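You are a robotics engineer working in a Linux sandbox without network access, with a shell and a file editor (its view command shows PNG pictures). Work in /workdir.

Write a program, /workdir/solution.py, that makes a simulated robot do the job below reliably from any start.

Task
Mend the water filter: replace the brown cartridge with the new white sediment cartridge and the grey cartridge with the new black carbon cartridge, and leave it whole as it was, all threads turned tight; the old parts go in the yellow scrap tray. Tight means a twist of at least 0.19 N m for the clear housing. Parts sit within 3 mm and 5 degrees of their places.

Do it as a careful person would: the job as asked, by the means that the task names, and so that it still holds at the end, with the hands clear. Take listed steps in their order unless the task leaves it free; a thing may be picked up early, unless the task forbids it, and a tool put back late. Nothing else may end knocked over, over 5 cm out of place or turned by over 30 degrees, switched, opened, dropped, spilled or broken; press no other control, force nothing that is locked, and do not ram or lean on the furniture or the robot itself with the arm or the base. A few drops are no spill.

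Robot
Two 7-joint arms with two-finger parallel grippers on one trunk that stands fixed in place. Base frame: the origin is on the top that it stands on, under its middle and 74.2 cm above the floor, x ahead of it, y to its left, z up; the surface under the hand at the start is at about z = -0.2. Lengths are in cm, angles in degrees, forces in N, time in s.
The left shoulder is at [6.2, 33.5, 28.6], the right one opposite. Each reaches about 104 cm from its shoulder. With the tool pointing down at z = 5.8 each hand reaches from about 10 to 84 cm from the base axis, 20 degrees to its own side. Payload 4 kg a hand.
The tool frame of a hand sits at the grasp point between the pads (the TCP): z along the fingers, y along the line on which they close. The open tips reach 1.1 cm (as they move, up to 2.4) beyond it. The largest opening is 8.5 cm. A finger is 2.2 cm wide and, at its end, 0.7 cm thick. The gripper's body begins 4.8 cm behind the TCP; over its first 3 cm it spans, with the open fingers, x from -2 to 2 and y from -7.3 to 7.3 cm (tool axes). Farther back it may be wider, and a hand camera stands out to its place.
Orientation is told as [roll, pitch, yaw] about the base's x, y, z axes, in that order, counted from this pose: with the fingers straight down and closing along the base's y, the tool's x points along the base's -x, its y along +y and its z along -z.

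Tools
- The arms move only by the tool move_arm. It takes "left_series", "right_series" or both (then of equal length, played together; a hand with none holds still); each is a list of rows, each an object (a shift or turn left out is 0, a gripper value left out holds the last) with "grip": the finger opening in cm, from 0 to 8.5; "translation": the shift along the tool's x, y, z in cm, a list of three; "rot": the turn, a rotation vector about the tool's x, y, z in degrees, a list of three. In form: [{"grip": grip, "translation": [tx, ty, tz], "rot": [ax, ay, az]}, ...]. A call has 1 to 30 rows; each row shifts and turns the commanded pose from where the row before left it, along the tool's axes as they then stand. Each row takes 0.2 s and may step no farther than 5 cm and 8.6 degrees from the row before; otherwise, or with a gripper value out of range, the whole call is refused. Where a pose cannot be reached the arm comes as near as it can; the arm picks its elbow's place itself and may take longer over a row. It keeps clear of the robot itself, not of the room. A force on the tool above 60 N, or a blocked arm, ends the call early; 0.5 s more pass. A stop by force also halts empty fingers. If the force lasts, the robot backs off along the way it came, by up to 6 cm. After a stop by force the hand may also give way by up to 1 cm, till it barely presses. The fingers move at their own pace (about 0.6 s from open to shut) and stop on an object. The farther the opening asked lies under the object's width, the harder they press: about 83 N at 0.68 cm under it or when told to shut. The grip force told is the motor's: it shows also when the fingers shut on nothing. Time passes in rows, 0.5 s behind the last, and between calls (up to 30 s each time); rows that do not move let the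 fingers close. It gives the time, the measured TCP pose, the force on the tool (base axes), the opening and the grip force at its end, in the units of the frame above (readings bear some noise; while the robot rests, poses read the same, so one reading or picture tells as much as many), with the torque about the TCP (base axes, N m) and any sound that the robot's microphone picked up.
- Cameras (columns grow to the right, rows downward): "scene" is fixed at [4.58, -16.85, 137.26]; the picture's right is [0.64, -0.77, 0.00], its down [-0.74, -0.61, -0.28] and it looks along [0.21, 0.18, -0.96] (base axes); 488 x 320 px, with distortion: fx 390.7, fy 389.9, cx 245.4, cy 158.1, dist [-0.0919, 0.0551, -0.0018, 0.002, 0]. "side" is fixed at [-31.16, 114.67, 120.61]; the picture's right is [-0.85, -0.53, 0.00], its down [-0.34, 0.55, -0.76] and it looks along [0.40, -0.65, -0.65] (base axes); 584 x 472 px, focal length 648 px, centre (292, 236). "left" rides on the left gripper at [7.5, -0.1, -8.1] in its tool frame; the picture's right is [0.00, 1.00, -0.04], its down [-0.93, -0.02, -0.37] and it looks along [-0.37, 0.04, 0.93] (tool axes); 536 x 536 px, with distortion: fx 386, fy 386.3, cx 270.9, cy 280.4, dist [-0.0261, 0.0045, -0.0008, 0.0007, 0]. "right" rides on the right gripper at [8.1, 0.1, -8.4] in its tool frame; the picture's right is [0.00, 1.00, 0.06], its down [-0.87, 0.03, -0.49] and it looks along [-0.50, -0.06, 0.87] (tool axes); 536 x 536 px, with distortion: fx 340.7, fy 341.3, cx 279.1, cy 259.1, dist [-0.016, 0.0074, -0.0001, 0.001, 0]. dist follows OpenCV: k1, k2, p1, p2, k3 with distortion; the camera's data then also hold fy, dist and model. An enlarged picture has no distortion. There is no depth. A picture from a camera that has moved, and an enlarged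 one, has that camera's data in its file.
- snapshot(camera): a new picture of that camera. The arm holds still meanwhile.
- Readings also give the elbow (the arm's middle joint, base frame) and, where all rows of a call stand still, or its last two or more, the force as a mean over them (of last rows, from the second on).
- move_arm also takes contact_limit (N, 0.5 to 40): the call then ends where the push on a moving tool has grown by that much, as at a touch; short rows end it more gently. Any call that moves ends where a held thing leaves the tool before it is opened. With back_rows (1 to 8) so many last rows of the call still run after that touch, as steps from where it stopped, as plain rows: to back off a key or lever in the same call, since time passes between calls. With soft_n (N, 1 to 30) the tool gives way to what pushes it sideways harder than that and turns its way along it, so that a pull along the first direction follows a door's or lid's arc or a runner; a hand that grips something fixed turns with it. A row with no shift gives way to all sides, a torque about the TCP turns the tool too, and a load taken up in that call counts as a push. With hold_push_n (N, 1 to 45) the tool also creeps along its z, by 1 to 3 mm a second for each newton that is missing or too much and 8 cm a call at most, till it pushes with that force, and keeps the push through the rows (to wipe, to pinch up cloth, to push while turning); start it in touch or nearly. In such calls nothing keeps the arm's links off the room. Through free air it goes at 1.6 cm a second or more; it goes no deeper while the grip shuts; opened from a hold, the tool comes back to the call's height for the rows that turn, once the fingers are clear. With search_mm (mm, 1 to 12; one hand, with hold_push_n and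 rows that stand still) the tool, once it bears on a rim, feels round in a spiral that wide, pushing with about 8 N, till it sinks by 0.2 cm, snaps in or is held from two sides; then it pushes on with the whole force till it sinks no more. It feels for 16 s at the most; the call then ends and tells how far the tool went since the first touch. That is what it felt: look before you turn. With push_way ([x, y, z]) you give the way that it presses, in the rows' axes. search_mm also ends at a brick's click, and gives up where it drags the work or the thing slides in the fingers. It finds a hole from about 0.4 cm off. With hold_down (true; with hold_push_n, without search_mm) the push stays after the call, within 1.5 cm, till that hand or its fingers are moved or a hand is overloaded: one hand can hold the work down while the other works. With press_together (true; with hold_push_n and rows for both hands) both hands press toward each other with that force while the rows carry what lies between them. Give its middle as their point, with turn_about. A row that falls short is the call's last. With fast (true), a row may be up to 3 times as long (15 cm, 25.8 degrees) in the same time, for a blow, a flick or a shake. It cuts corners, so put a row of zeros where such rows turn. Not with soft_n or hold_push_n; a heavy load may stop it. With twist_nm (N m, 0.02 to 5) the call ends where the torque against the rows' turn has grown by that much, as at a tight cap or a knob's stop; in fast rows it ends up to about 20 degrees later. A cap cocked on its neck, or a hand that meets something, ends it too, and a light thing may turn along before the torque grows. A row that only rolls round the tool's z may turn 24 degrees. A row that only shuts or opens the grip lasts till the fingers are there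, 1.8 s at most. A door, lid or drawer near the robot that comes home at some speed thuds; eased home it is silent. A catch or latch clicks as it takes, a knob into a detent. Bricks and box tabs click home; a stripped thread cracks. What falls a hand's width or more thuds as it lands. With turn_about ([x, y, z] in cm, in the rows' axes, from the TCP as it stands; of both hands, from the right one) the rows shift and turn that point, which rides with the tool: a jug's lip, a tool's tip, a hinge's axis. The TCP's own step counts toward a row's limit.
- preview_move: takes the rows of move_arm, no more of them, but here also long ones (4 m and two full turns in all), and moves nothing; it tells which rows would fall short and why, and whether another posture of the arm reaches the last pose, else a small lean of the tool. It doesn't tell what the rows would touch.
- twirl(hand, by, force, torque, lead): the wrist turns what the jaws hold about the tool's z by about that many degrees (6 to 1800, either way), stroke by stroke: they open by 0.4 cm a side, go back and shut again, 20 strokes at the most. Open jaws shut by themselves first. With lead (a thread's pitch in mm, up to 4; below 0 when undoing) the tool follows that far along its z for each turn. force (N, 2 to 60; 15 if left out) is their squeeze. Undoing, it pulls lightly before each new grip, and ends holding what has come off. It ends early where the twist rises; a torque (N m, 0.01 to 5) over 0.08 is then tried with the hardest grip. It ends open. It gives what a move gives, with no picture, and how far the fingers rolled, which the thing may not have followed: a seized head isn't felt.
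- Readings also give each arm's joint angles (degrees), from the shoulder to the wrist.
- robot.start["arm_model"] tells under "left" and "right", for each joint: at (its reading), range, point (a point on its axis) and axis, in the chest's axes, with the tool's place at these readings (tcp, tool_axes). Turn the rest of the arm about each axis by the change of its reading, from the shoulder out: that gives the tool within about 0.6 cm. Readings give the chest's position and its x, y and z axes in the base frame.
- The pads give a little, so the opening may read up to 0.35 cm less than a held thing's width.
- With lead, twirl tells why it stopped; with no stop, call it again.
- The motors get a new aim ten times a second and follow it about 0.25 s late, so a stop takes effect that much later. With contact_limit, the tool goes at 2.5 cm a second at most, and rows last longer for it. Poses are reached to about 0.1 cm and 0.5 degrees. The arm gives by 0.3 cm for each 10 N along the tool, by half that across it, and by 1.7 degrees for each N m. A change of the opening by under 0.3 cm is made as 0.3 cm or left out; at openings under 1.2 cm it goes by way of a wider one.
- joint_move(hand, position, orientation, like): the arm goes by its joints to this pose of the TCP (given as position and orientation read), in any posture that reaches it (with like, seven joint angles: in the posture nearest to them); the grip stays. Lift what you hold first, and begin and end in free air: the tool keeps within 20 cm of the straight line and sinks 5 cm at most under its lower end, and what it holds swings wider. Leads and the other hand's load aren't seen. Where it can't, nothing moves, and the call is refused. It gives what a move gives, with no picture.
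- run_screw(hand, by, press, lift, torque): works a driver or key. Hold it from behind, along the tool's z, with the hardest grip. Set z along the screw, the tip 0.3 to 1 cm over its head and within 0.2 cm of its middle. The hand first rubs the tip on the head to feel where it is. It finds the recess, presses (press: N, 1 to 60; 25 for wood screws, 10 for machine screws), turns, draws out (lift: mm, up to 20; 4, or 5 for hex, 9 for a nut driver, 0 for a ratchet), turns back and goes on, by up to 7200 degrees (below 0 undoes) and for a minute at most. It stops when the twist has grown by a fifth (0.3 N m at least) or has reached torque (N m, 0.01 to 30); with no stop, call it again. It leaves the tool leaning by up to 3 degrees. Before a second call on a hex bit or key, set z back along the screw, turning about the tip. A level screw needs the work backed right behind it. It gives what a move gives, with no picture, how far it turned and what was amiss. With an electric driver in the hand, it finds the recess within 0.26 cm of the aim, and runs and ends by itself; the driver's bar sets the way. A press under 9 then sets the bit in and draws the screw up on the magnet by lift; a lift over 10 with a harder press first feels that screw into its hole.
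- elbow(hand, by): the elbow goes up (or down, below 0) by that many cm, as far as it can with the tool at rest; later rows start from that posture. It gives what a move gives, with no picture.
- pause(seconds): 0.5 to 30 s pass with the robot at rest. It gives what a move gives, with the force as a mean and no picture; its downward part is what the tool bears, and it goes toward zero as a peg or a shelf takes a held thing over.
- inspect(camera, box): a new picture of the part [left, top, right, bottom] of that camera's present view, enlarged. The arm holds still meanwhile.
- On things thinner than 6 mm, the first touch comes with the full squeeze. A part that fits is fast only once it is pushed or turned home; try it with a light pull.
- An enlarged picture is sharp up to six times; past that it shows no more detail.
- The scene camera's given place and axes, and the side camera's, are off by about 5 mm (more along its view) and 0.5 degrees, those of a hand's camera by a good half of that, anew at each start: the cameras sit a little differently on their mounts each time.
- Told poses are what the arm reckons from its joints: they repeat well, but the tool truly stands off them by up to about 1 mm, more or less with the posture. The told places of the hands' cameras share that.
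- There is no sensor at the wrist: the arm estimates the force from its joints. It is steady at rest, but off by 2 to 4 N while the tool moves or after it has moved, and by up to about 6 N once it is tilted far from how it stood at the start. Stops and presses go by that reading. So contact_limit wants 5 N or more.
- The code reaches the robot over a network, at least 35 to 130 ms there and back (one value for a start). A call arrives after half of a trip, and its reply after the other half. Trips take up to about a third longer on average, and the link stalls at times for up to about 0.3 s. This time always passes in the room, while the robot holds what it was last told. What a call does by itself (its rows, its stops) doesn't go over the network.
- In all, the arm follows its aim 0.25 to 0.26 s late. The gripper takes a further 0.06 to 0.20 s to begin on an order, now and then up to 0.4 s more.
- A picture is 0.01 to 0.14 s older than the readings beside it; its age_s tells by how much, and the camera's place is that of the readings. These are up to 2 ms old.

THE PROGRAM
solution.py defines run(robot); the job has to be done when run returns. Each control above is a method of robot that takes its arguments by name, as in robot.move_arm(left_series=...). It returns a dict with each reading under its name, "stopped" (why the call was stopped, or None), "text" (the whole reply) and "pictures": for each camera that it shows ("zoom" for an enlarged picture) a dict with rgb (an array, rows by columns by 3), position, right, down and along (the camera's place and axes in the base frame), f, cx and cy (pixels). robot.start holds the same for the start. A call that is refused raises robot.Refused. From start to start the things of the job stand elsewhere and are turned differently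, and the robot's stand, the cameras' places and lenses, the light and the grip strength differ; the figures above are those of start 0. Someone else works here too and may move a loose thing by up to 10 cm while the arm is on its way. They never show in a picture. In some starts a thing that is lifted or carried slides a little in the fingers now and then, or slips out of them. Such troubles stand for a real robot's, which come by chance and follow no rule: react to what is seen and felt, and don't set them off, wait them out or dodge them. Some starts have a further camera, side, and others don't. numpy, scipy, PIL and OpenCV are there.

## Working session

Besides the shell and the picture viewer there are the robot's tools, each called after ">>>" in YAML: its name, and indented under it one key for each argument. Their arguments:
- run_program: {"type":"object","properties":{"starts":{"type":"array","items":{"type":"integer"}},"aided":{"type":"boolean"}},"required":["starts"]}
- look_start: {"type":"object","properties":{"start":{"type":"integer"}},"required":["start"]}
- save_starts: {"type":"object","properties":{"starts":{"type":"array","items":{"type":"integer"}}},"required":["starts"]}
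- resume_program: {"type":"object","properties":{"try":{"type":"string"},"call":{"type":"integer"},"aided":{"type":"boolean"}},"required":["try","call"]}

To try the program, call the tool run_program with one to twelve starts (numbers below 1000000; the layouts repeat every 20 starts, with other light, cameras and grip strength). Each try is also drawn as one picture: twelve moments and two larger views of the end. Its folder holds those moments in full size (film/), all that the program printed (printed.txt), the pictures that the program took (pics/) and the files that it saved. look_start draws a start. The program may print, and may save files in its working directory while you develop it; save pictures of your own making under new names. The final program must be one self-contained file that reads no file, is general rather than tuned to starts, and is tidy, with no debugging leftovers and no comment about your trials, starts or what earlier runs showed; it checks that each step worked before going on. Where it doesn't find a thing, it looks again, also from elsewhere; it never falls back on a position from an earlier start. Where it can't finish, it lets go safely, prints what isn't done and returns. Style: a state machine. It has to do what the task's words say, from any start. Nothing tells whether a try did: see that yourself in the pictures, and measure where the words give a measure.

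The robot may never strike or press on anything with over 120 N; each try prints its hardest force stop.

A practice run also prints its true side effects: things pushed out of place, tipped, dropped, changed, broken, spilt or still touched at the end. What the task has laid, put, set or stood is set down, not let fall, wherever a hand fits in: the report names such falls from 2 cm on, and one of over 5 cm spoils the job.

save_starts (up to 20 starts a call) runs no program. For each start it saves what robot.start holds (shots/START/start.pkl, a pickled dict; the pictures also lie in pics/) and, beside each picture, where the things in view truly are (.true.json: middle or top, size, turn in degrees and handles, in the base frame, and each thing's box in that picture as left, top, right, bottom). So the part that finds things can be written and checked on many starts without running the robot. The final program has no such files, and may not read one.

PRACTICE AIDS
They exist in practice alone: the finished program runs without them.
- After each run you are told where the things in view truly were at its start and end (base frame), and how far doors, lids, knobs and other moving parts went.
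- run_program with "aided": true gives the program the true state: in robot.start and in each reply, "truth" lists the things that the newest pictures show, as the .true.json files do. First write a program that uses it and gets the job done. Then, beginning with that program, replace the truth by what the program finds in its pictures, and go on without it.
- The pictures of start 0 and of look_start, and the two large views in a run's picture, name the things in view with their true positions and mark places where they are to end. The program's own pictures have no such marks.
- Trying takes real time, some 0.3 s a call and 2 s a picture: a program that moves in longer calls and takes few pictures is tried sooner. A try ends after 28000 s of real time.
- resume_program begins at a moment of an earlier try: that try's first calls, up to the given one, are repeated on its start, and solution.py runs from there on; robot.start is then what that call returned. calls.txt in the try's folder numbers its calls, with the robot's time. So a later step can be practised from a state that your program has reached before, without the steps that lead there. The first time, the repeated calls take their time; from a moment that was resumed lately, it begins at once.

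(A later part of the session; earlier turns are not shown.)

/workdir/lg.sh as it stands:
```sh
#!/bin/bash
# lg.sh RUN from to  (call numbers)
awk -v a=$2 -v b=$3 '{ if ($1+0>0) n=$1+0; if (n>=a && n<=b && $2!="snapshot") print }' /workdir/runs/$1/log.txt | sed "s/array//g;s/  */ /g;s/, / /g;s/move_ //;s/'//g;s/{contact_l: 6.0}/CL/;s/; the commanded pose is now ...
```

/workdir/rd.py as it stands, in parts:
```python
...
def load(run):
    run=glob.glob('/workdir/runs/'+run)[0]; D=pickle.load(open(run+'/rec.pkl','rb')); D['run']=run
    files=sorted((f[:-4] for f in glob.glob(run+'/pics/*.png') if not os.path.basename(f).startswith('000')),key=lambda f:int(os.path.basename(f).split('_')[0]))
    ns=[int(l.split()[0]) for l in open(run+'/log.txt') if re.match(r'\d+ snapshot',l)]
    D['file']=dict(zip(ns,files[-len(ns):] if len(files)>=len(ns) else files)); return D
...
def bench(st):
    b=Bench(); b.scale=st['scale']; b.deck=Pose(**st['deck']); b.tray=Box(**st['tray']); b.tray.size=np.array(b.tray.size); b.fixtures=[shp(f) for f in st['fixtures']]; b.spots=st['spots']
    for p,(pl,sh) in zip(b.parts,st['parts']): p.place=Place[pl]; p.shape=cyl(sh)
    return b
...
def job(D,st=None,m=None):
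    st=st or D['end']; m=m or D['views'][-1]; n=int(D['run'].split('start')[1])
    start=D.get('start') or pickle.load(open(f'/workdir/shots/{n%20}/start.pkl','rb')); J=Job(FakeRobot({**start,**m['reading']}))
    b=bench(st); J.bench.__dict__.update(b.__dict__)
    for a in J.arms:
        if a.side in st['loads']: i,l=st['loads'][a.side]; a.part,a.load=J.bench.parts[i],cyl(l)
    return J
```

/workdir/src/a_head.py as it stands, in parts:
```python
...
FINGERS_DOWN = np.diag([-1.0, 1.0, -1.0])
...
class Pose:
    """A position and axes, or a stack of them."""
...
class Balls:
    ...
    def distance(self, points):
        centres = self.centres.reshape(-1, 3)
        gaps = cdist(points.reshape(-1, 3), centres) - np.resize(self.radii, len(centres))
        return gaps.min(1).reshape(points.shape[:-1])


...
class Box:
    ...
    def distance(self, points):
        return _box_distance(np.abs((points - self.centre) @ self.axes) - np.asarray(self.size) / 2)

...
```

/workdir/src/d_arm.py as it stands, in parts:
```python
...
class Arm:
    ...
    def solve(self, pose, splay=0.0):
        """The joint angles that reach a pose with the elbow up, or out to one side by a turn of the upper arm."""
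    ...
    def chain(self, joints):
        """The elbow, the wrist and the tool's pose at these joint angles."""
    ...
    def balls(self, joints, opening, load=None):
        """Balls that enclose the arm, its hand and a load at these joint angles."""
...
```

```bash
cd /workdir && ./lg.sh 023_start229 478 512 150; echo; ./lg.sh 023_start226 240 259 170
```

```text
478 t1072 l 1 [19.78 52.63 36.93] [0.0 0.1 -125.2] F [0.4 -1.7 0.2] Tz 0.16 w 8.51 g 0 j3 1 j7 0 
479 t1075 joint l 0 [40.75 36.43 32.18] [0.0 0.0 137.6] F [0.9 -0.6 -0.1] Tz 0.18 w 8.51 g 0 j3 -3 j7 48 
480 t1078 joint l 0 [38.25 1.96 24.4] [0.2 -0.2 40.0] F [-0.6 -1.0 -0.6] Tz 0.16 w 8.51 g 0 j3 1 j7 96 
482 t1081 joint l 0 [33.15 3.83 24.42] [0.0 -20.0 -19.8] F [0.5 -1.0 -1.0] Tz 0.21 w 8.51 g 0 j3 -4 j7 132 
 SEE filter 0.97 moved [-0.02 0.01] ERR [0.13 0.05 0.04 0.04]
484 t1084 l 1 [33.15 3.81 24.43] [0.0 -20.1 -19.9] F [0.5 -1.0 -1.0] Tz 0.21 w 0.0 g 46 j3 -4 j7 132 
485 t1086 joint l 0 [33.98 0.71 22.98] [48.1 -15.1 -42.7] F [-1.2 -2.2 -0.7] Tz 0.16 w 0.0 g 46 j3 -2 j7 114 
486 t1093 l 30 CL [34.02 0.74 7.99] [48.5 -15.2 -42.4] F [0.3 -1.3 -0.8] Tz 0.38 w 0.0 g 46 j3 -1 j7 97 
487 t1096 l 11 {hold_push: 30.0} [33.94 0.56 6.73] [51.4 -13.6 -43.3] F [1.2 -3.5 28.3] Tz 0.39 w 0.0 g 46 j3 -1 j7 98 
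488 t1099 joint r 0 [44.14 -34.12 36.19] [0.0 0.3 162.5] F [0.0 -0.6 -0.9] Tz 0.07 w 5.59 g 50 j3 -2 j7 -16 
489 t1102 joint r 0 [37.85 7.37 30.6] [0.1 0.1 -159.9] F [2.6 -1.8 -1.2] Tz 0.09 w 5.59 g 50 j3 -1 j7 -32 
 SEE load clear housing 0.23 moved [-0. -0. 0.15] 0.0 ERR (([0.01 0.05 0.03]) 0)
491 t1108 joint r 0 [37.8 7.37 30.63] [0.2 -0.2 -59.9] F [0.9 -0.4 -0.4] Tz 0.25 w 5.55 g 47 j3 -2 j7 67 
 SEE load clear housing 0.25 moved [ 0. -0. 0.2] 0.0 ERR (([-0.07 -0.  0.2 ]) 1)
 SEE filter 0.72 moved [-0.02 0.12] ERR [0.07 0.16 0.06 0.16]
493 t1109 r 1 [37.76 7.45 29.41] [-0.3 0.2 -60.0] F [2.7 0.3 0.6] Tz 0.26 w 5.55 g 48 j3 -2 j7 68 
494 t1111 r 5 CL [37.75 7.55 27.24] [0.1 0.2 -59.9] F [1.2 -0.8 -0.4] Tz 0.18 w 5.55 g 47 j3 -3 j7 67 
495 t1114 r 11 CL [37.78 7.55 25.51] [0.2 -0.3 -60.0] F [2.2 -0.6 0.3] Tz 0.14 w 5.55 g 48 j3 -3 j7 67 
496 t1118 r 18 CL [37.78 7.47 16.65] [-0.3 0.1 -60.0] F [2.0 1.3 -0.2] Tz 0.05 w 5.55 g 48 j3 -4 j7 67 
497 t1120 r 19 CL [37.79 7.43 15.71] [-0.1 0.3 -59.7] F [2.5 -0.2 -0.3] Tz 0.08 w 5.55 g 48 j3 -2 j7 68 stopped in row 9 (right hand): the force on th
498 t1122 r 7 CL [37.79 7.43 15.71] [-0.1 0.3 -59.7] F [2.9 -0.6 -0.3] Tz 0.07 w 5.55 g 48 j3 -2 j7 68 stopped in row 5 (right hand): the force on the
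499 t1139 r 4 {hold_push: 8 search_mm: 4} [37.78 7.41 15.7] [0.1 0.7 -58.6] F [2.4 -1.8 8.1] Tz 0.11 w 5.55 g 48 j3 -4 j7 68 [the right tool went sinc
== TIGHTEN (clear housing -1) fitter right real 1800 cpu 61
500 t1146 r 30 {twist_nm: 0.5} [37.77 7.38 15.66] [0.0 0.9 -118.4] F [1.7 -1.6 5.6] Tz 0.13 w 5.55 g 47 j3 10 j7 16 
501 t1152 r 30 {twist_nm: 0.5} [37.76 7.39 15.61] [-0.1 1.0 -178.8] F [0.5 -0.3 6.6] Tz 0.07 w 5.55 g 48 j3 12 j7 -44 
502 t1155 r 12 {twist_nm: 0.5} [37.89 7.38 15.58] [-0.1 1.0 157.4] F [3.3 1.3 5.5] Tz 0.18 w 5.55 g 48 j3 13 j7 -68 [the right forearm leant on someth
503 t1157 r 1 [37.88 7.39 15.59] [-0.1 1.0 157.4] F [1.8 1.2 0.3] Tz 0.17 w 7.14 g 0 j3 13 j7 -68 [hardest press of base trunk or arm so far: 49 N]
504 t1160 r 12 [37.74 7.38 15.32] [1.5 1.0 -58.7] F [2.0 -1.1 -0.1] Tz 0.04 w 7.14 g 0 j3 -28 j7 54 [hardest press of base trunk or arm so far: 49 N]
505 t1160 r 1 [37.68 7.5 15.27] [-0.1 -0.1 -58.7] F [-0.3 0.6 -1.1] Tz 0.05 w 7.14 g 0 j3 -27 j7 54 [hardest press of base trunk or arm so far: 49 N]
506 t1162 r 1 [37.87 7.48 15.32] [0.1 -0.1 -58.7] F [3.4 0.3 -0.3] Tz 0.08 w 5.62 g 56 j3 -27 j7 54 [hardest press of base trunk or arm so far: 49 N]
507 t1168 r 30 {twist_nm: 0.5} [37.98 7.48 15.27] [0.1 0.0 -118.9] F [3.8 2.7 0.0] Tz 0.31 w 5.62 g 56 j3 -12 j7 3 [hardest press of base trunk or arm
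508 t1175 r 30 {twist_nm: 0.5} [38.01 7.4 15.23] [0.1 0.1 -179.0] F [5.7 1.0 -0.4] Tz 0.15 w 5.62 g 56 j3 3 j7 -49 [hardest press of base trunk or arm
509 t1178 r 12 {twist_nm: 0.5} [38.01 7.35 15.21] [0.1 0.1 157.3] F [7.0 0.6 -0.8] Tz 0.2 w 5.62 g 56 j3 9 j7 -69 [hardest press of base trunk or arm 
510 t1179 r 1 [38.0 7.35 15.22] [0.1 0.1 157.4] F [1.7 1.1 -0.7] Tz 0.18 w 7.11 g 0 j3 9 j7 -69 [hardest press of base trunk or arm so far: 49 N]
511 t1182 r 12 [37.79 7.47 15.31] [0.1 -0.2 -58.7] F [2.2 0.0 -0.2] Tz 0.09 w 7.11 g 0 j3 -28 j7 53 [hardest press of base trunk or arm so far: 49 N]
512 t1183 r 1 [37.78 7.47 15.33] [0.1 -0.2 -59.0] F [2.2 0.2 -0.2] Tz 0.09 w 7.11 g 0 j3 -28 j7 53 [hardest press of base trunk or arm so far: 49 N]

240 t598 r 1 [19.74 -52.66 37.01] [-0.1 0.1 124.9] F [1.5 1.0 -0.7] Tz -0.03 w 5.05 g 0 j3 1 j7 0 
241 t601 joint r 0 [40.38 -36.98 31.29] [0.0 0.1 138.4] F [0.0 -0.5 1.6] Tz 0.04 w 5.05 g 0 j3 -1 j7 -35 
242 t604 joint r 0 [38.51 -3.65 22.74] [0.3 0.1 151.8] F [3.0 -0.9 0.0] Tz 0.1 w 5.05 g 0 j3 -1 j7 -71 
244 t609 joint r 0 [38.51 -3.73 22.77] [-0.1 0.2 -108.3] F [1.4 0.2 -0.3] Tz 0.11 w 5.05 g 0 j3 -47 j7 9 
245 t611 r 6 CL [38.56 -3.61 20.27] [0.2 -0.3 -107.8] F [1.0 0.6 0.0] Tz 0.06 w 5.05 g 0 j3 -46 j7 7 
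 SEE filter 0.93 moved [ 0.11 -0.06] ERR [ 0.13 -0.1 -0. -0.1 ]
247 t612 r 1 [38.58 -3.77 19.49] [0.0 0.1 -107.8] F [-0.7 0.4 1.9] Tz 0.09 w 5.05 g 0 j3 -46 j7 7 
248 t614 r 6 CL [38.56 -3.76 16.51] [0.0 0.1 -107.8] F [1.2 -0.6 1.5] Tz 0.14 w 5.05 g 0 j3 -44 j7 6 
249 t615 r 1 [38.59 -3.78 16.55] [0.0 0.1 -108.3] F [0.9 -0.3 0.9] Tz 0.14 w 3.04 g 51 j3 -44 j7 5 
250 t616 r 2 [38.59 -3.78 16.55] [0.0 0.2 -108.3] F [1.9 1.1 -7.3] Tz 0.14 w 3.04 g 52 j3 -44 j7 5 
251 t617 r 2 [38.59 -3.79 16.56] [-0.1 0.2 -108.3] F [2.8 2.3 -14.6] Tz 0.14 w 3.04 g 51 j3 -44 j7 5 
252 t618 r 2 [38.59 -3.79 16.56] [-0.1 0.1 -108.2] F [4.3 4.1 -21.2] Tz 0.15 w 3.04 g 52 j3 -44 j7 6 
253 t619 r 2 [38.59 -3.79 16.56] [-0.2 0.1 -108.3] F [5.4 5.5 -27.4] Tz 0.13 w 3.04 g 52 j3 -44 j7 6 
254 t620 r 2 [38.59 -3.8 16.56] [-0.2 0.1 -108.3] F [6.6 6.8 -33.5] Tz 0.12 w 3.04 g 52 j3 -44 j7 6 
255 t622 r 2 [38.62 -3.77 18.32] [0.0 0.1 -108.3] F [0.5 0.2 1.0] Tz -0.02 w 3.04 g 52 j3 -45 j7 6 [heard: pop]
256 t623 r 3 [38.58 -3.79 23.05] [0.0 0.2 -108.3] F [1.2 1.7 1.4] Tz -0.05 w 3.04 g 51 j3 -48 j7 9 
 SEE load blue end cap 0.32 moved [ 0. 0. -0.05] 0.0 ERR (([-0.06 0.01 0.01]) 0)
258 t626 joint r 0 [25.53 -3.44 22.96] [-0.1 -0.1 -134.9] F [1.8 0.6 -1.5] Tz 0.01 w 3.04 g 51 j3 -2 j7 -12 
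 SEE load blue end cap 0.37 moved [-0. -0. -0.35] 0.0 ERR (([0.01 0.05 0.05]) 0)
```

```bash
cd /workdir && cat rd.py; head -c 600 runs/023_start229/calls.txt; ls runs/023_start229/film | head -20; grep -h "leant" runs/01[789]_*/log.txt | cut -c1-60 | wc -l
```

```text
from dev import *
import json,os,re
from PIL import Image
def load(run):
    run=glob.glob('/workdir/runs/'+run)[0]; D=pickle.load(open(run+'/rec.pkl','rb')); D['run']=run
    files=sorted((f[:-4] for f in glob.glob(run+'/pics/*.png') if not os.path.basename(f).startswith('000')),key=lambda f:int(os.path.basename(f).split('_')[0]))
    ns=[int(l.split()[0]) for l in open(run+'/log.txt') if re.match(r'\d+ snapshot',l)]
    D['file']=dict(zip(ns,files[-len(ns):] if len(files)>=len(ns) else files)); return D
def pic(D,m):
    b=D['file'][m['n']]; assert b.endswith(m['cam']),(b,m['cam']); p=json.load(open(b+'.json')); p['rgb']=np.array(Image.open(b+'.png').convert('RGB')); return p
def vw(D,m,st=None):
    st=st or D['end']; return mk(m['cam'],pic(D,m),m['reading'],st['mounts'])
KINDS=[HOUSING,CAP,BROWN,WHITE,HOUSING,CAP,GREY,BLACK]
def tshape(m,kind,near,s):
    c=tt(m['truth'],kind.name)
    if not c: return None
    t=min(c,key=lambda t:np.linalg.norm(np.array(t['centre'])-near))
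    sh=Cylinder(np.array(t['centre'],float),UP if t['tilt']<45 else -UP if t['tilt']>135 else heading(t['yaw']+90),kind.radius*s,kind.height*s); sh.tilt=t['tilt']; return sh
def cyl(d): return None if d is None else Cylinder(d['centre'],d['axis'],d['radius'],d['height'])
import dev
SC={}
_fit,_ref=dev.fit_curves,dev.refine
def _f(*a):
    r=_fit(*a); SC['sup']=round(r[1],2); return r
def _r(*a):
    r=_ref(*a); SC['score']=round(r[0],2); SC.setdefault('all',[]).append(r); return r
dev.fit_curves,dev.refine=_f,_r
def shp(d): return Box(**d) if 'size' in d else cyl(d)
def bench(st):
    b=Bench(); b.scale=st['scale']; b.deck=Pose(**st['deck']); b.tray=Box(**st['tray']); b.tray.size=np.array(b.tray.size); b.fixtures=[shp(f) for f in st['fixtures']]; b.spots=st['spots']
    for p,(pl,sh) in zip(b.parts,st['parts']): p.place=Place[pl]; p.shape=cyl(sh)
    return b
def views(D,r):
    out=[]
    for m in r['views']:
        v=vw(D,m,r['state']); L=r['state']['loads'].get(m['cam'])
        if L and KINDS[L[0]] is not HOUSING and r['what']!='load': v=v.without([cyl(L[1]).out_of(v.pose)],0.3)
        out.append(v)
    return out
class FakeRobot:
    Refused=KeyError
    def __init__(s,start): s.start=start
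def job(D,st=None,m=None):
    st=st or D['end']; m=m or D['views'][-1]; n=int(D['run'].split('start')[1])
    start=D.get('start') or pickle.load(open(f'/workdir/shots/{n%20}/start.pkl','rb')); J=Job(FakeRobot({**start,**m['reading']}))
    b=bench(st); J.bench.__dict__.update(b.__dict__)
    for a in J.arms:
        if a.side in st['loads']: i,l=st['loads'][a.side]; a.part,a.load=J.bench.parts[i],cyl(l)
    return J
1 3.8 s joint_move
2 3.9 s snapshot
3 9.4 s joint_move
4 9.5 s snapshot
5 15.2 s joint_move
6 15.2 s snapshot
7 20.9 s joint_move
8 21.0 s snapshot
9 23.5 s joint_move
10 23.6 s snapshot
11 29.1 s joint_move
12 29.2 s snapshot
13 34.8 s joint_move
14 34.9 s snapshot
15 40.4 s joint_move
16 40.5 s snapshot
17 51.0 s joint_move
18 51.8 s move_arm
19 53.7 s joint_move
20 53.8 s snapshot
21 60.6 s joint_move
22 60.7 s snapshot
23 67.6 s joint_move
24 67.7 s snapshot
25 71.1 s joint_move
26 71.2 s snapshot
27 73.6 s joint_move
28 73.7 s snapshot
29 77.4 s joint_move
30 81.1 s joint_move
31 81.9 s m00_0s.png
01_40s.png
02_102s.png
03_157s.png
04_235s.png
05_369s.png
06_514s.png
07_786s.png
08_922s.png
09_1084s.png
10_1343s.png
11_1533s.png
99
```

```bash
cd /workdir && grep -H "leant" runs/01[789]_*/log.txt | sed 's/stopped.*measured one//' | cut -c6-250; cat > t23.py <<'E'
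from rd import *
D=load('023_start229'); J=job(D); L,R=J.arms
def P(p,o): return Pose(np.array(p,float),Rotation.from_euler('xyz',o,degrees=True).as_matrix()@FINGERS_DOWN)
pl=P([33.94,0.56,6.73],[51.4,-13.6,-43.3]); ql=L.solve(pl,-1); print('left',ql.round(),[x.round(1) for x in L.chain(ql)[:2]])
pr=P([37.89,7.38,15.58],[-0.1,1.0,157.4])
for j3 in (-28,0,9,13,20):
    q=R.solve(pr,-j3); e,w,_=R.chain(q); b=R.balls(q,5.5); g=L.balls(ql,0).distance(b.centres)-b.radii
    print(j3,q.round(),e.round(1),w.round(1),g.min().round(1),g.argmin(),len(g), [ (f.distance(b.centres)-b.radii).min().round(1) for f in J.bench.fixtures])
print(R.lengths, R.shoulder)
E
python3 t23.py
```

```text
017_start210/log.txt:60 t170 joint l 0  [28.59, 24.7, 36.93] [0.2, -0.3, 160.1] F [1.6, -0.9, -0.1] Tz -0.24 w 8.53 g 0 j3 1 j7 0  ['the left upper arm leant on something, up to 39 N', 'hardest press of base, trunk or arm so far: 36 N']
017_start210/log.txt:61 t171 move_ r 1  [19.77, -52.69, 36.98] [0.1, -0.1, 125.2] F [0.8, -1.6, -0.3] Tz 0.09 w 8.53 g 0 j3 1 j7 0  ['the left upper arm leant on something, up to 24 N', 'hardest press of base, trunk or arm so far: 36 N']
017_start210/log.txt:62 t174 joint r 0  [46.93, -37.88, 33.64] [0.4, 0.0, 132.3] F [-1.7, -2.3, 0.3] Tz -0.1 w 8.53 g 0 j3 -2 j7 -41  ['the left upper arm leant on something, up to 31 N', 'hardest press of base, trunk or arm so far: 36 N']
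017_start210/log.txt:63 t177 joint r 0  [48.1, 4.47, 23.55] [0.1, -0.1, 139.9] F [-0.4, -1.2, 0.9] Tz -0.08 w 8.53 g 0 j3 -1 j7 -82  ['the left upper arm leant on something, up to 37 N', 'hardest press of base, trunk or arm so far: 37 N']
017_start210/log.txt:65 t179 joint r 0  [47.21, -0.74, 23.48] [0.0, -20.0, 79.8] F [-0.1, -0.6, 0.7] Tz 0.0 w 8.53 g 0 j3 1 j7 -118  ['the left upper arm leant on something, up to 37 N', 'hardest press of base, trunk or arm so far: 37 N']
017_start210/log.txt:67 t181 move_ r 1  [47.25, -0.74, 23.55] [0.0, -20.1, 79.9] F [-0.6, 0.4, 0.0] Tz -0.12 w 0.0 g 37 j3 1 j7 -118  ['the left upper arm leant on something, up to 27 N', 'hardest press of base, trunk or arm so far: 37 N']
017_start210/log.txt:68 t189 joint r 0  [47.9, -0.05, 22.0] [-48.2, -15.1, 155.0] F [-0.8, 0.1, 1.3] Tz -0.21 w 0.0 g 37 j3 -2 j7 16  ['the left upper arm leant on something, up to 32 N', 'hardest press of base, trunk or arm so far: 37 N']
017_start210/log.txt:69 t195 move_ r 30 {'contact_l': 6.0} [47.98, -0.08, 7.45] [-48.3, -15.3, 155.2] F [-0.8, -1.6, 2.2] Tz 0.13 w 0.0 g 37 j3 -2 j7 52  ['the left upper arm leant on something, up to 28 N', 'hardest press of base, trunk or arm 
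017_start210/log.txt:70 t199 move_ r 16 {'hold_push': 30.0} [47.85, -0.15, 6.02] [-52.1, -12.1, 156.4] F [-4.1, -2.6, 31.2] Tz 0.11 w 0.0 g 37 j3 -1 j7 65  ['the left upper arm leant on something, up to 29 N', 'hardest press of base, trunk or ar
017_start210/log.txt:71 t200 move_ l 1  [28.63, 24.77, 37.0] [0.2, -0.3, 160.2] F [2.0, -0.6, -0.9] Tz -0.07 w 7.83 g 0 j3 1 j7 0  ['the left upper arm leant on something, up to 25 N', 'hardest press of base, trunk or arm so far: 37 N']
017_start210/log.txt:72 t202 joint l 0  [42.96, 4.1, 21.99] [0.0, -0.1, 160.1] F [-1.0, 1.5, -0.2] Tz -0.03 w 7.83 g 0 j3 -1 j7 -18  ['the left upper arm leant on something, up to 8 N', 'hardest press of base, trunk or arm so far: 37 N']
017_start210/log.txt:185 t433 joint l 0  [28.6, 24.72, 36.86] [-0.1, -0.3, 160.1] F [0.7, -0.1, -1.6] Tz -0.01 w 5.4 g 0 j3 1 j7 0  ['the left upper arm leant on something, up to 38 N', 'hardest press of base, trunk or arm so far: 37 N']
017_start210/log.txt:186 t440 joint l 0  [53.4, 4.93, 22.05] [0.0, 0.2, -80.2] F [-1.4, 2.0, 0.9] Tz -0.09 w 5.4 g 0 j3 2 j7 -130  ['the left upper arm leant on something, up to 39 N', 'hardest press of base, trunk or arm so far: 38 N']
017_start210/log.txt:232 t542 joint l 0  [28.55, 24.76, 36.86] [0.2, 0.0, 159.9] F [2.5, 0.8, -0.8] Tz -0.14 w 5.04 g 0 j3 1 j7 0  ['the left upper arm leant on something, up to 22 N', 'hardest press of base, trunk or arm so far: 38 N']
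017_start210/log.txt:233 t544 move_ r 1  [19.77, -52.67, 36.9] [0.0, -0.2, 124.8] F [0.3, -0.3, -0.9] Tz 0.03 w 5.92 g 0 j3 1 j7 0  ['the left upper arm leant on something, up to 22 N', 'hardest press of base, trunk or arm so far: 38 N']
017_start210/log.txt:234 t547 joint r 0  [35.53, -30.3, 29.75] [0.2, -0.1, 150.4] F [-1.7, -1.6, 1.6] Tz 0.3 w 5.92 g 0 j3 -12 j7 -35  ['the left upper arm leant on something, up to 21 N', 'hardest press of base, trunk or arm so far: 38 N']
017_start210/log.txt:235 t551 joint r 0  [19.76, -2.63, 22.0] [0.1, 0.2, 175.8] F [0.3, -1.5, 0.7] Tz -0.08 w 5.92 g 0 j3 -3 j7 -71  ['the left upper arm leant on something, up to 22 N', 'hardest press of base, trunk or arm so far: 38 N']
017_start210/log.txt:237 t557 joint r 0  [19.78, -2.62, 22.07] [0.1, 0.0, -84.2] F [-0.9, -1.1, -0.3] Tz 0.06 w 5.92 g 0 j3 0 j7 30  ['the left upper arm leant on something, up to 25 N', 'hardest press of base, trunk or arm so far: 38 N']
017_start210/log.txt:238 t561 move_ r 17 {'contact_l': 6.0} [19.82, -2.6, 13.86] [0.0, -0.1, -83.7] F [-1.0, -0.5, 0.6] Tz 0.19 w 5.92 g 0 j3 1 j7 31  ['the left upper arm leant on something, up to 25 N', 'hardest press of base, trunk or arm so 
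017_start210/log.txt:240 t562 move_ r 1  [19.83, -2.59, 13.23] [-0.4, 0.1, -84.2] F [0.3, -0.7, 1.7] Tz 0.13 w 5.92 g 0 j3 0 j7 32  ['the left upper arm leant on something, up to 22 N', 'hardest press of base, trunk or arm so far: 38 N']
017_start210/log.txt:241 t565 move_ r 13 {'contact_l': 6.0} [19.88, -2.61, 6.95] [0.0, -0.1, -84.2] F [-0.2, -1.5, 1.2] Tz 0.19 w 5.92 g 0 j3 0 j7 31  ['the left upper arm leant on something, up to 23 N', 'hardest press of base, trunk or arm so 
017_start210/log.txt:242 t566 move_ r 1  [19.88, -2.61, 6.96] [0.0, -0.1, -83.7] F [-0.3, -0.1, 1.1] Tz 0.17 w 3.59 g 44 j3 0 j7 31  ['the left upper arm leant on something, up to 20 N', 'hardest press of base, trunk or arm so far: 38 N']
017_start210/log.txt:243 t569 move_ r 10  [19.77, -2.61, 26.11] [0.1, -0.1, -83.8] F [0.1, -0.3, -1.4] Tz -0.02 w 3.59 g 44 j3 -2 j7 30  ['the left upper arm leant on something, up to 22 N', 'hardest press of base, trunk or arm so far: 38 N']
017_start210/log.txt:245 t573 joint r 0  [43.01, 4.22, 26.08] [-0.1, 0.0, -35.3] F [-1.4, -2.1, -1.6] Tz -0.01 w 3.59 g 45 j3 -2 j7 99  ['the left upper arm leant on something, up to 25 N', 'hardest press of base, trunk or arm so far: 38 N']
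017_start210/log.txt:247 t580 joint r 0  [42.94, 4.15, 26.11] [0.0, 0.1, -134.8] F [0.3, -0.8, -0.6] Tz -0.11 w 3.59 g 44 j3 0 j7 0  ['the left upper arm leant on something, up to 20 N', 'hardest press of base, trunk or arm so far: 38 N']
017_start210/log.txt:249 t581 move_ r 2  [43.1, 4.25, 23.83] [0.0, -0.1, -134.9] F [-0.2, -0.3, 1.1] Tz 0.02 w 3.59 g 44 j3 0 j7 0  ['the left upper arm leant on something, up to 19 N', 'hardest press of base, trunk or arm so far: 38 N']
017_start210/log.txt:250 t582 move_ r 1  [43.06, 4.37, 24.0] [0.0, -0.1, -134.9] F [-0.8, -0.8, -1.2] Tz -0.12 w 3.59 g 45 j3 0 j7 0  ['the left upper arm leant on something, up to 19 N', 'hardest press of base, trunk or arm so far: 38 N']
017_start210/log.txt:251 t583 move_ r 5 {'contact_l': 6.0} [43.09, 4.19, 21.75] [0.0, -0.1, -134.8] F [-0.5, -0.6, -0.3] Tz 0.07 w 3.59 g 44 j3 0 j7 0  ['the left upper arm leant on something, up to 20 N', 'hardest press of base, trunk or arm so
017_start210/log.txt:252 t586 move_ r 11 {'contact_l': 6.0} [42.99, 4.3, 20.11] [0.1, -0.2, -134.9] F [-0.6, -2.9, 1.7] Tz 0.24 w 3.59 g 44 j3 0 j7 0  ['the left upper arm leant on something, up to 20 N', 'hardest press of base, trunk or arm so 
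017_start210/log.txt:253 t590 move_ r 16 {'contact_l': 6.0} [42.97, 4.28, 12.25] [0.0, -0.1, -134.8] F [-0.6, -1.7, 1.1] Tz 0.26 w 3.59 g 44 j3 -1 j7 0  ['the left upper arm leant on something, up to 20 N', 'hardest press of base, trunk or arm s
017_start210/log.txt:254 t593 move_ r 19 {'contact_l': 6.0} [42.98, 4.28, 10.73] [0.0, -0.1, -134.8] F [-0.1, -0.9, 1.4] Tz 0.21 w 3.59 g 45 j3 -1 j7 0 stopped in row 14 (right hand): the force on the tool changed by as much as was asked; the co
017_start210/log.txt:255 t595 move_ r 7 {'contact_l': 6.0} [42.98, 4.28, 10.73] [0.0, -0.1, -134.8] F [-0.6, -0.7, 1.6] Tz 0.18 w 3.59 g 44 j3 -1 j7 0 stopped in row 5 (right hand): the force on the tool changed by as much as was asked; the comm
017_start210/log.txt:256 t596 move_ r 1  [42.98, 4.28, 10.73] [0.0, -0.1, -134.8] F [-0.5, -0.6, 1.3] Tz 0.19 w 5.0 g 0 j3 -1 j7 0  ['the left upper arm leant on something, up to 21 N', 'hardest press of base, trunk or arm so far: 38 N']
017_start210/log.txt:257 t597 move_ r 6  [42.95, 4.31, 22.05] [0.0, 0.0, -134.8] F [-0.5, -0.9, -0.9] Tz 0.11 w 5.0 g 0 j3 -1 j7 0  ['the left upper arm leant on something, up to 22 N', 'hardest press of base, trunk or arm so far: 38 N']
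017_start210/log.txt:258 t600 joint r 0  [45.01, -36.46, 32.37] [0.0, 0.1, 175.2] F [-0.7, -1.0, 0.0] Tz 0.1 w 5.0 g 0 j3 1 j7 1  ['the left upper arm leant on something, up to 28 N', 'hardest press of base, trunk or arm so far: 38 N']
017_start210/log.txt:259 t603 joint r 0  [19.74, -52.62, 36.99] [0.0, 0.3, 125.0] F [-0.2, 0.4, -0.5] Tz 0.0 w 5.0 g 0 j3 0 j7 0  ['the left upper arm leant on something, up to 24 N', 'hardest press of base, trunk or arm so far: 38 N']
017_start210/log.txt:260 t604 move_ l 1  [28.59, 24.74, 36.83] [0.2, 0.1, 160.0] F [2.0, 0.5, -0.4] Tz -0.05 w 5.96 g 0 j3 1 j7 0  ['the left upper arm leant on something, up to 19 N', 'hardest press of base, trunk or arm so far: 38 N']
017_start210/log.txt:261 t610 joint l 0  [52.89, 5.06, 22.04] [0.0, 19.8, 67.8] F [-1.4, 1.9, -0.5] Tz -0.1 w 5.96 g 0 j3 -2 j7 99  ['the left upper arm leant on something, up to 19 N', 'hardest press of base, trunk or arm so far: 38 N']
017_start210/log.txt:371 t835 joint l 0  [28.48, 24.8, 37.03] [0.2, 0.1, 159.9] F [1.0, -0.1, -1.9] Tz -0.12 w 5.48 g 40 j3 1 j7 0  ['the left upper arm leant on something, up to 6 N', 'hardest press of base, trunk or arm so far: 38 N']
017_start210/log.txt:372 t836 move_ r 1  [19.75, -52.62, 36.98] [0.1, 0.3, 125.1] F [-0.3, 0.7, -0.5] Tz -0.01 w 8.48 g 0 j3 0 j7 0  ['the left upper arm leant on something, up to 6 N', 'hardest press of base, trunk or arm so far: 38 N']
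018_start205/log.txt:133 t340 move_ l 1  [33.33, -7.82, 15.47] [-0.1, -0.1, -167.9] F [1.3, -0.6, -1.0] Tz -0.12 w 7.24 g 0 j3 25 j7 -54  ['the left forearm leant on something, up to 6 N']
019_start230/log.txt:29 t76 joint l 0  [28.54, 24.71, 36.92] [0.0, -0.1, 160.3] F [-0.6, -0.6, 0.3] Tz -0.12 w 8.51 g 0 j3 1 j7 0  ['the left upper arm leant on something, up to 31 N']
019_start230/log.txt:30 t77 move_ r 1  [19.71, -52.65, 36.95] [0.1, 0.0, 124.9] F [1.4, -0.5, -2.2] Tz 0.01 w 8.51 g 0 j3 1 j7 0  ['the left upper arm leant on something, up to 35 N', 'hardest press of base, trunk or arm so far: 35 N']
019_start230/log.txt:31 t80 joint r 0  [46.66, -37.82, 33.96] [0.6, 0.1, 132.4] F [-0.6, -0.6, -0.5] Tz -0.05 w 8.51 g 0 j3 -2 j7 -42  ['the left upper arm leant on something, up to 35 N', 'hardest press of base, trunk or arm so far: 35 N']
019_start230/log.txt:32 t83 joint r 0  [48.04, 4.25, 24.24] [0.0, -0.1, 139.9] F [2.0, 0.3, -1.4] Tz -0.04 w 8.51 g 0 j3 0 j7 -82  ['the left upper arm leant on something, up to 34 N', 'hardest press of base, trunk or arm so far: 35 N']
019_start230/log.txt:34 t90 joint r 0  [48.02, 4.18, 24.22] [0.1, 0.1, -99.9] F [-0.1, -0.5, -2.0] Tz -0.05 w 8.51 g 0 j3 -2 j7 38  ['the left upper arm leant on something, up to 34 N', 'hardest press of base, trunk or arm so far: 35 N']
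019_start230/log.txt:36 t97 joint r 0  [48.01, 4.22, 24.24] [0.2, 0.1, 20.1] F [-1.4, -1.0, -1.1] Tz 0.0 w 8.51 g 0 j3 -2 j7 158  ['the left upper arm leant on something, up to 27 N', 'hardest press of base, trunk or arm so far: 35 N']
019_start230/log.txt:38 t101 joint r 0  [40.61, 1.49, 24.23] [-0.2, -39.9, 20.1] F [0.2, -0.3, -1.5] Tz 0.0 w 8.51 g 0 j3 0 j7 88  ['the left upper arm leant on something, up to 29 N', 'hardest press of base, trunk or arm so far: 35 N']
019_start230/log.txt:40 t106 joint r 0  [50.81, -6.3, 19.61] [12.0, -5.2, -121.8] F [0.8, -0.5, -0.9] Tz -0.11 w 8.51 g 0 j3 1 j7 15  ['the left upper arm leant on something, up to 30 N', 'hardest press of base, trunk or arm so far: 35 N']
019_start230/log.txt:41 t110 joint r 0  [54.02, -0.87, 24.17] [0.0, -40.2, 139.9] F [0.2, -0.7, -1.7] Tz -0.06 w 8.51 g 0 j3 0 j7 -59  ['the left upper arm leant on something, up to 27 N', 'hardest press of base, trunk or arm so far: 35 N']
019_start230/log.txt:44 t128 joint r 0  [48.63, -38.26, 35.13] [-9.9, -17.9, 132.8] F [-2.1, -0.4, -2.4] Tz -0.04 w 8.51 g 0 j3 0 j7 -29  ['the left upper arm leant on something, up to 33 N', 'hardest press of base, trunk or arm so far: 35 N']
019_start230/log.txt:45 t130 joint r 0  [19.73, -52.68, 37.02] [-0.2, 0.0, 125.0] F [0.3, 0.3, -2.0] Tz -0.1 w 8.51 g 0 j3 0 j7 1  ['the left upper arm leant on something, up to 27 N', 'hardest press of base, trunk or arm so far: 35 N']
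019_start230/log.txt:46 t131 move_ l 1  [28.56, 24.71, 36.95] [0.0, -0.1, 160.2] F [-0.2, -0.6, 0.5] Tz -0.12 w 8.51 g 0 j3 1 j7 0  ['the left upper arm leant on something, up to 27 N', 'hardest press of base, trunk or arm so far: 35 N']
019_start230/log.txt:47 t132 joint l 0  [28.62, 24.02, 36.39] [0.1, -0.1, 156.9] F [0.0, 1.0, 0.9] Tz -0.17 w 8.51 g 0 j3 0 j7 2  ['the left upper arm leant on something, up to 55 N', 'hardest press of base, trunk or arm so far: 48 N', 'stops so
019_start230/log.txt:48 t140 joint l 0  [41.03, 22.0, 36.99] [-0.1, 0.2, 20.1] F [-1.1, -0.5, -0.9] Tz -0.1 w 8.51 g 0 j3 -1 j7 143  ['the left upper arm leant on something, up to 29 N', 'hardest press of base, trunk or arm so far: 48 N', 'stops
019_start230/log.txt:77 t222 joint l 0  [28.58, 24.7, 36.8] [0.0, -0.6, 159.9] F [0.8, 0.0, -0.8] Tz -0.1 w 8.51 g 0 j3 2 j7 0  ['the left upper arm leant on something, up to 41 N', 'hardest press of base, trunk or arm so far: 48 N', 'stops so f
019_start230/log.txt:78 t222 move_ r 1  [19.79, -52.73, 36.96] [-0.2, -0.2, 125.2] F [-2.1, -1.1, -2.0] Tz -0.09 w 8.51 g 0 j3 1 j7 0  ['the left upper arm leant on something, up to 53 N', 'hardest press of base, trunk or arm so far: 53 N', 'sto
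019_start230/log.txt:79 t225 joint r 0  [46.89, -37.84, 33.82] [0.1, 0.2, 132.4] F [-3.4, -0.4, -0.1] Tz -0.04 w 8.51 g 0 j3 0 j7 -41  ['the left upper arm leant on something, up to 57 N', 'hardest press of base, trunk or arm so far: 57 N', 'sto
019_start230/log.txt:80 t228 joint r 0  [47.98, 4.49, 23.65] [0.1, 0.2, 140.1] F [1.0, -1.8, -1.3] Tz 0.04 w 8.51 g 0 j3 0 j7 -82  ['the left upper arm leant on something, up to 50 N', 'hardest press of base, trunk or arm so far: 57 N', 'stops s
019_start230/log.txt:82 t235 joint r 0  [48.02, 4.44, 23.67] [-0.1, 0.3, -100.2] F [0.6, 0.1, -1.4] Tz -0.02 w 8.51 g 0 j3 -3 j7 37  ['the left upper arm leant on something, up to 50 N', 'hardest press of base, trunk or arm so far: 57 N', 'stops
019_start230/log.txt:84 t242 joint r 0  [48.01, 4.53, 23.68] [0.1, -0.2, 20.0] F [-0.2, -1.4, -2.8] Tz -0.05 w 8.51 g 0 j3 -3 j7 157  ['the left upper arm leant on something, up to 47 N', 'hardest press of base, trunk or arm so far: 57 N', 'stop
019_start230/log.txt:86 t246 joint r 0  [40.48, 1.72, 23.74] [-0.1, -40.3, 19.9] F [-0.4, 0.2, -2.3] Tz 0.02 w 8.51 g 0 j3 0 j7 85  ['the left upper arm leant on something, up to 47 N', 'hardest press of base, trunk or arm so far: 57 N', 'stops 
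019_start230/log.txt:88 t251 joint r 0  [51.0, -6.54, 19.1] [12.9, -6.1, -122.3] F [-0.6, -1.5, -2.6] Tz -0.05 w 8.51 g 0 j3 0 j7 13  ['the left upper arm leant on something, up to 49 N', 'hardest press of base, trunk or arm so far: 57 N', 'stop
019_start230/log.txt:89 t255 joint r 0  [54.19, -0.66, 23.66] [-0.1, -40.1, 139.9] F [-0.9, 0.4, -1.9] Tz 0.08 w 8.51 g 0 j3 -1 j7 -59  ['the left upper arm leant on something, up to 50 N', 'hardest press of base, trunk or arm so far: 57 N', 'st
019_start230/log.txt:92 t269 joint r 0  [48.87, -38.16, 34.93] [-9.5, -17.6, 133.2] F [0.4, 1.9, -0.4] Tz -0.08 w 8.51 g 0 j3 0 j7 -29  ['the left upper arm leant on something, up to 57 N', 'hardest press of base, trunk or arm so far: 57 N', 'st
019_start230/log.txt:93 t272 joint r 0  [19.78, -52.65, 37.03] [-0.1, 0.1, 124.8] F [1.0, -1.0, -1.1] Tz -0.03 w 8.51 g 0 j3 0 j7 0  ['the left upper arm leant on something, up to 46 N', 'hardest press of base, trunk or arm so far: 57 N', 'stops
019_start230/log.txt:94 t272 move_ l 1  [28.58, 24.73, 36.83] [0.0, -0.6, 159.9] F [0.6, 0.1, -0.4] Tz -0.12 w 8.51 g 0 j3 2 j7 0  ['the left upper arm leant on something, up to 46 N', 'hardest press of base, trunk or arm so far: 57 N', 'stops s
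019_start230/log.txt:95 t273 joint l 0  [28.63, 24.62, 36.67] [-0.1, -0.3, 159.4] F [1.0, -0.3, -0.8] Tz -0.09 w 8.51 g 0 j3 1 j7 0  ['the left upper arm leant on something, up to 72 N', 'hardest press of base, trunk or arm so far: 70 N', 'stops
019_start230/log.txt:96 t275 joint l 0  [28.67, 24.79, 36.68] [-0.1, -0.5, 157.1] F [0.2, -0.8, -0.1] Tz -0.07 w 8.51 g 0 j3 2 j7 3  ['the left upper arm leant on something, up to 89 N', 'hardest press of base, trunk or arm so far: 88 N', 'stops
019_start230/log.txt:97 t277 joint l 0  [28.77, 24.85, 36.75] [-0.1, -0.4, 155.0] F [0.4, -2.3, 1.5] Tz -0.12 w 8.51 g 0 j3 2 j7 5  ['the left upper arm leant on something, up to 71 N', 'hardest press of base, trunk or arm so far: 88 N', 'stops 
019_start230/log.txt:98 t278 joint l 0  [31.11, 23.18, 36.25] [0.2, -2.1, 147.1] F [-0.6, 0.8, -0.3] Tz -0.08 w 8.51 g 0 j3 2 j7 11  ['the left upper arm leant on something, up to 54 N', 'hardest press of base, trunk or arm so far: 88 N', 'stops
019_start230/log.txt:173 t502 joint l 0  [28.86, 23.81, 36.5] [-0.1, -0.1, 164.5] F [0.5, -1.4, -0.2] Tz -0.07 w 8.51 g 0 j3 1 j7 -6  ['the left upper arm leant on something, up to 41 N', 'hardest press of base, trunk or arm so far: 88 N', 'stop
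019_start230/log.txt:174 t502 move_ r 1  [19.77, -52.65, 36.98] [-0.2, 0.1, 124.9] F [0.5, -1.2, 0.1] Tz -0.04 w 8.51 g 0 j3 1 j7 0  ['the left upper arm leant on something, up to 34 N', 'hardest press of base, trunk or arm so far: 88 N', 'stops
019_start230/log.txt:175 t505 joint r 0  [46.89, -37.79, 33.79] [0.2, 0.0, 132.1] F [-1.7, -1.6, -3.2] Tz -0.08 w 8.51 g 0 j3 -1 j7 -41  ['the left upper arm leant on something, up to 34 N', 'hardest press of base, trunk or arm so far: 88 N', 's
019_start230/log.txt:176 t509 joint r 0  [48.11, 4.38, 23.57] [0.2, -0.1, 140.0] F [0.1, -0.3, -4.0] Tz -0.05 w 8.51 g 0 j3 -1 j7 -82  ['the left upper arm leant on something, up to 32 N', 'hardest press of base, trunk or arm so far: 88 N', 'sto
019_start230/log.txt:178 t512 joint r 0  [47.22, -0.83, 23.62] [-0.1, -20.1, 80.3] F [-1.2, -0.1, -2.4] Tz -0.08 w 8.51 g 0 j3 2 j7 -117  ['the left upper arm leant on something, up to 31 N', 'hardest press of base, trunk or arm so far: 88 N', '
019_start230/log.txt:180 t514 move_ r 1  [47.22, -0.85, 23.63] [-0.1, -20.1, 79.9] F [-1.8, -2.2, -2.6] Tz -0.07 w 0.0 g 57 j3 2 j7 -117  ['the left upper arm leant on something, up to 24 N', 'hardest press of base, trunk or arm so far: 88 N', '
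019_start230/log.txt:181 t522 joint r 0  [47.49, 0.04, 22.16] [-48.4, -15.0, 140.2] F [0.5, 0.7, -3.5] Tz -0.01 w 0.0 g 56 j3 1 j7 24  ['the left upper arm leant on something, up to 29 N', 'hardest press of base, trunk or arm so far: 88 N', 'sto
019_start230/log.txt:182 t529 move_ r 30 {'contact_l': 6.0} [47.49, -0.08, 7.59] [-48.2, -15.5, 140.6] F [-0.2, -1.2, -2.1] Tz 0.07 w 0.0 g 56 j3 7 j7 59  ['the left upper arm leant on something, up to 25 N', 'hardest press of base, trunk or arm
019_start230/log.txt:183 t531 move_ r 11 {'hold_push': 30.0} [47.33, -0.15, 6.07] [-52.7, -13.4, 141.0] F [-4.5, -1.6, 28.7] Tz -0.26 w 0.0 g 56 j3 9 j7 68  ['the left upper arm leant on something, up to 27 N', 'hardest press of base, trunk or a
019_start230/log.txt:184 t533 move_ l 1  [28.81, 23.8, 36.49] [-0.2, -0.2, 164.4] F [0.4, -1.2, 0.0] Tz -0.07 w 7.45 g 0 j3 1 j7 -6  ['the left upper arm leant on something, up to 19 N', 'hardest press of base, trunk or arm so far: 88 N', 'stops
019_start230/log.txt:185 t535 joint l 0  [42.96, 4.07, 22.05] [-0.2, 0.0, 160.1] F [-1.2, -1.4, -1.2] Tz -0.05 w 7.45 g 0 j3 -1 j7 -19  ['the left upper arm leant on something, up to 16 N', 'hardest press of base, trunk or arm so far: 88 N', 'st
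019_start230/log.txt:304 t772 joint l 0  [28.6, 24.75, 36.87] [0.2, -0.3, 160.1] F [-0.1, -1.3, 0.7] Tz -0.02 w 4.48 g 0 j3 2 j7 0  ['the left upper arm leant on something, up to 43 N', 'hardest press of base, trunk or arm so far: 88 N', 'stops 
019_start230/log.txt:305 t773 move_ r 1  [19.79, -52.81, 36.98] [-0.4, -0.2, 124.9] F [-1.5, -0.8, -2.2] Tz 0.01 w 8.51 g 0 j3 2 j7 0  ['the left upper arm leant on something, up to 52 N', 'hardest press of base, trunk or arm so far: 88 N', 'sto
019_start230/log.txt:306 t776 joint r 0  [47.01, -37.93, 33.79] [0.1, 0.1, 132.5] F [-1.9, -0.8, -2.3] Tz 0.0 w 8.51 g 0 j3 0 j7 -41  ['the left upper arm leant on something, up to 54 N', 'hardest press of base, trunk or arm so far: 88 N', 'stop
019_start230/log.txt:307 t779 joint r 0  [48.22, 4.59, 23.6] [-0.1, 0.0, 140.0] F [0.5, -1.1, -2.1] Tz 0.07 w 8.51 g 0 j3 -1 j7 -82  ['the left upper arm leant on something, up to 45 N', 'hardest press of base, trunk or arm so far: 88 N', 'stops
019_start230/log.txt:309 t782 joint r 0  [47.36, -0.71, 23.68] [0.0, -20.0, 80.0] F [-1.3, -0.6, -0.8] Tz -0.11 w 8.51 g 0 j3 2 j7 -117  ['the left upper arm leant on something, up to 44 N', 'hardest press of base, trunk or arm so far: 88 N', 's
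019_start230/log.txt:311 t784 move_ r 1  [47.24, -0.68, 23.64] [0.0, -20.0, 80.1] F [-0.6, -1.0, -1.4] Tz -0.09 w 0.0 g 57 j3 2 j7 -117  ['the left upper arm leant on something, up to 38 N', 'hardest press of base, trunk or arm so far: 88 N', 's
019_start230/log.txt:312 t792 joint r 0  [47.57, 0.11, 22.15] [-48.1, -15.3, 140.2] F [-2.0, -1.0, -2.3] Tz -0.15 w 0.0 g 57 j3 0 j7 22  ['the left upper arm leant on something, up to 41 N', 'hardest press of base, trunk or arm so far: 88 N', 's
019_start230/log.txt:313 t798 move_ r 30 {'contact_l': 6.0} [47.73, 0.2, 7.35] [-48.2, -15.4, 140.2] F [-1.6, -0.6, -0.2] Tz -0.05 w 0.0 g 56 j3 8 j7 58  ['the left upper arm leant on something, up to 39 N', 'hardest press of base, trunk or arm 
019_start230/log.txt:314 t801 move_ r 11 {'hold_push': 30.0} [47.62, 0.09, 6.05] [-53.7, -14.5, 141.6] F [-4.3, -2.8, 29.9] Tz 0.03 w 0.0 g 57 j3 9 j7 68  ['the left upper arm leant on something, up to 46 N', 'hardest press of base, trunk or arm
019_start230/log.txt:315 t802 move_ l 1  [28.53, 24.75, 36.94] [0.1, -0.4, 160.2] F [-0.1, -1.6, -0.1] Tz -0.03 w 5.01 g 0 j3 1 j7 0  ['the left upper arm leant on something, up to 46 N', 'hardest press of base, trunk or arm so far: 88 N', 'stop
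019_start230/log.txt:316 t808 joint l 0  [53.49, 4.72, 22.18] [-0.1, 0.2, -116.2] F [-2.0, -0.3, 1.5] Tz 0.01 w 5.01 g 0 j3 2 j7 -94  ['the left upper arm leant on something, up to 38 N', 'hardest press of base, trunk or arm so far: 88 N', 'stop
019_start230/log.txt:345 t850 joint l 0  [28.58, 24.82, 51.03] [0.0, -1.2, 160.0] F [-0.7, -1.2, -23.1] Tz -0.06 w 3.05 g 60 j3 2 j7 0  ['the left wrist leant on something, up to 13 N', 'hardest press of base, trunk or arm so far: 88 N', 'stops 
019_start230/log.txt:346 t852 joint l 0  [28.53, 24.78, 37.07] [0.2, -0.2, 159.9] F [-0.5, -0.9, -23.2] Tz -0.03 w 3.05 g 61 j3 1 j7 0  ['the left wrist leant on something, up to 18 N', 'hardest press of base, trunk or arm so far: 88 N', 'stops 
019_start230/log.txt:347 t854 move_ r 7  [47.64, 2.05, 22.1] [-58.5, -14.1, 145.1] F [0.6, -2.2, -2.0] Tz 0.09 w 0.0 g 56 j3 6 j7 47  ['the left upper arm leant on something, up to 13 N', 'hardest press of base, trunk or arm so far: 88 N', 'stop
019_start230/log.txt:348 t859 joint r 0  [36.47, -19.4, 42.1] [-34.3, 9.7, 172.4] F [-0.6, -0.7, -0.9] Tz -0.03 w 0.0 g 57 j3 3 j7 8  ['the left upper arm leant on something, up to 18 N', 'hardest press of base, trunk or arm so far: 88 N', 'stop
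019_start230/log.txt:349 t862 joint r 0  [19.77, -52.71, 37.0] [-0.2, 0.0, 125.0] F [-0.8, -1.2, -0.5] Tz -0.08 w 0.0 g 57 j3 2 j7 0  ['the left upper arm leant on something, up to 17 N', 'hardest press of base, trunk or arm so far: 88 N', 'stop
019_start230/log.txt:365 t869 move_ l 30 {'contact_l': 6.0} [28.42, 24.72, 29.87] [0.4, 0.0, 159.9] F [-1.1, -3.2, -20.2] Tz -0.1 w 3.05 g 60 j3 1 j7 0 stopped in row 17 (left hand): the force on the tool changed by as much as was asked; the com
left [ 80.  53.  -1. 101.  51.  68.  98.] [array([12.1, -0.2, 53.7]), array([ 14. , -13.9,  25.5])]
-28 [ 36.  38. -28.  86.  20.  61. -91.] [ 27.  -17.9  61.8] [37.4  7.5 46.5] 2.2 5 36 [np.float64(19.2), np.float64(31.1), np.float64(3.6), np.float64(10.0), np.float64(20.3)]
0 [ 52.  35.   0.  86.   1.  58. -75.] [ 20.9 -13.7  62.9] [37.4  7.5 46.5] 2.2 5 36 [np.float64(16.5), np.float64(31.1), np.float64(3.6), np.float64(10.0), np.float64(20.3)]
9 [ 58.  36.   9.  86.  -5.  58. -70.] [ 19.1 -12.2  62.8] [37.4  7.5 46.5] 0.6 28 36 [np.float64(15.4), np.float64(31.1), np.float64(3.6), np.float64(10.0), np.float64(20.3)]
13 [ 60.  36.  13.  86.  -8.  59. -68.] [ 18.3 -11.6  62.6] [37.4  7.5 46.5] -0.2 28 36 [np.float64(14.8), np.float64(31.1), np.float64(3.6), np.float64(10.0), np.float64(20.3)]
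20 [ 64.  37.  20.  86. -13.  59. -64.] [ 16.9 -10.3  62.3] [37.4  7.5 46.5] -1.7 28 36 [np.float64(13.7), np.float64(31.1), np.float64(3.6), np.float64(10.0), np.float64(20.3)]
[42.08 31.44 30.95] [  6.01 -33.    28.58]
```

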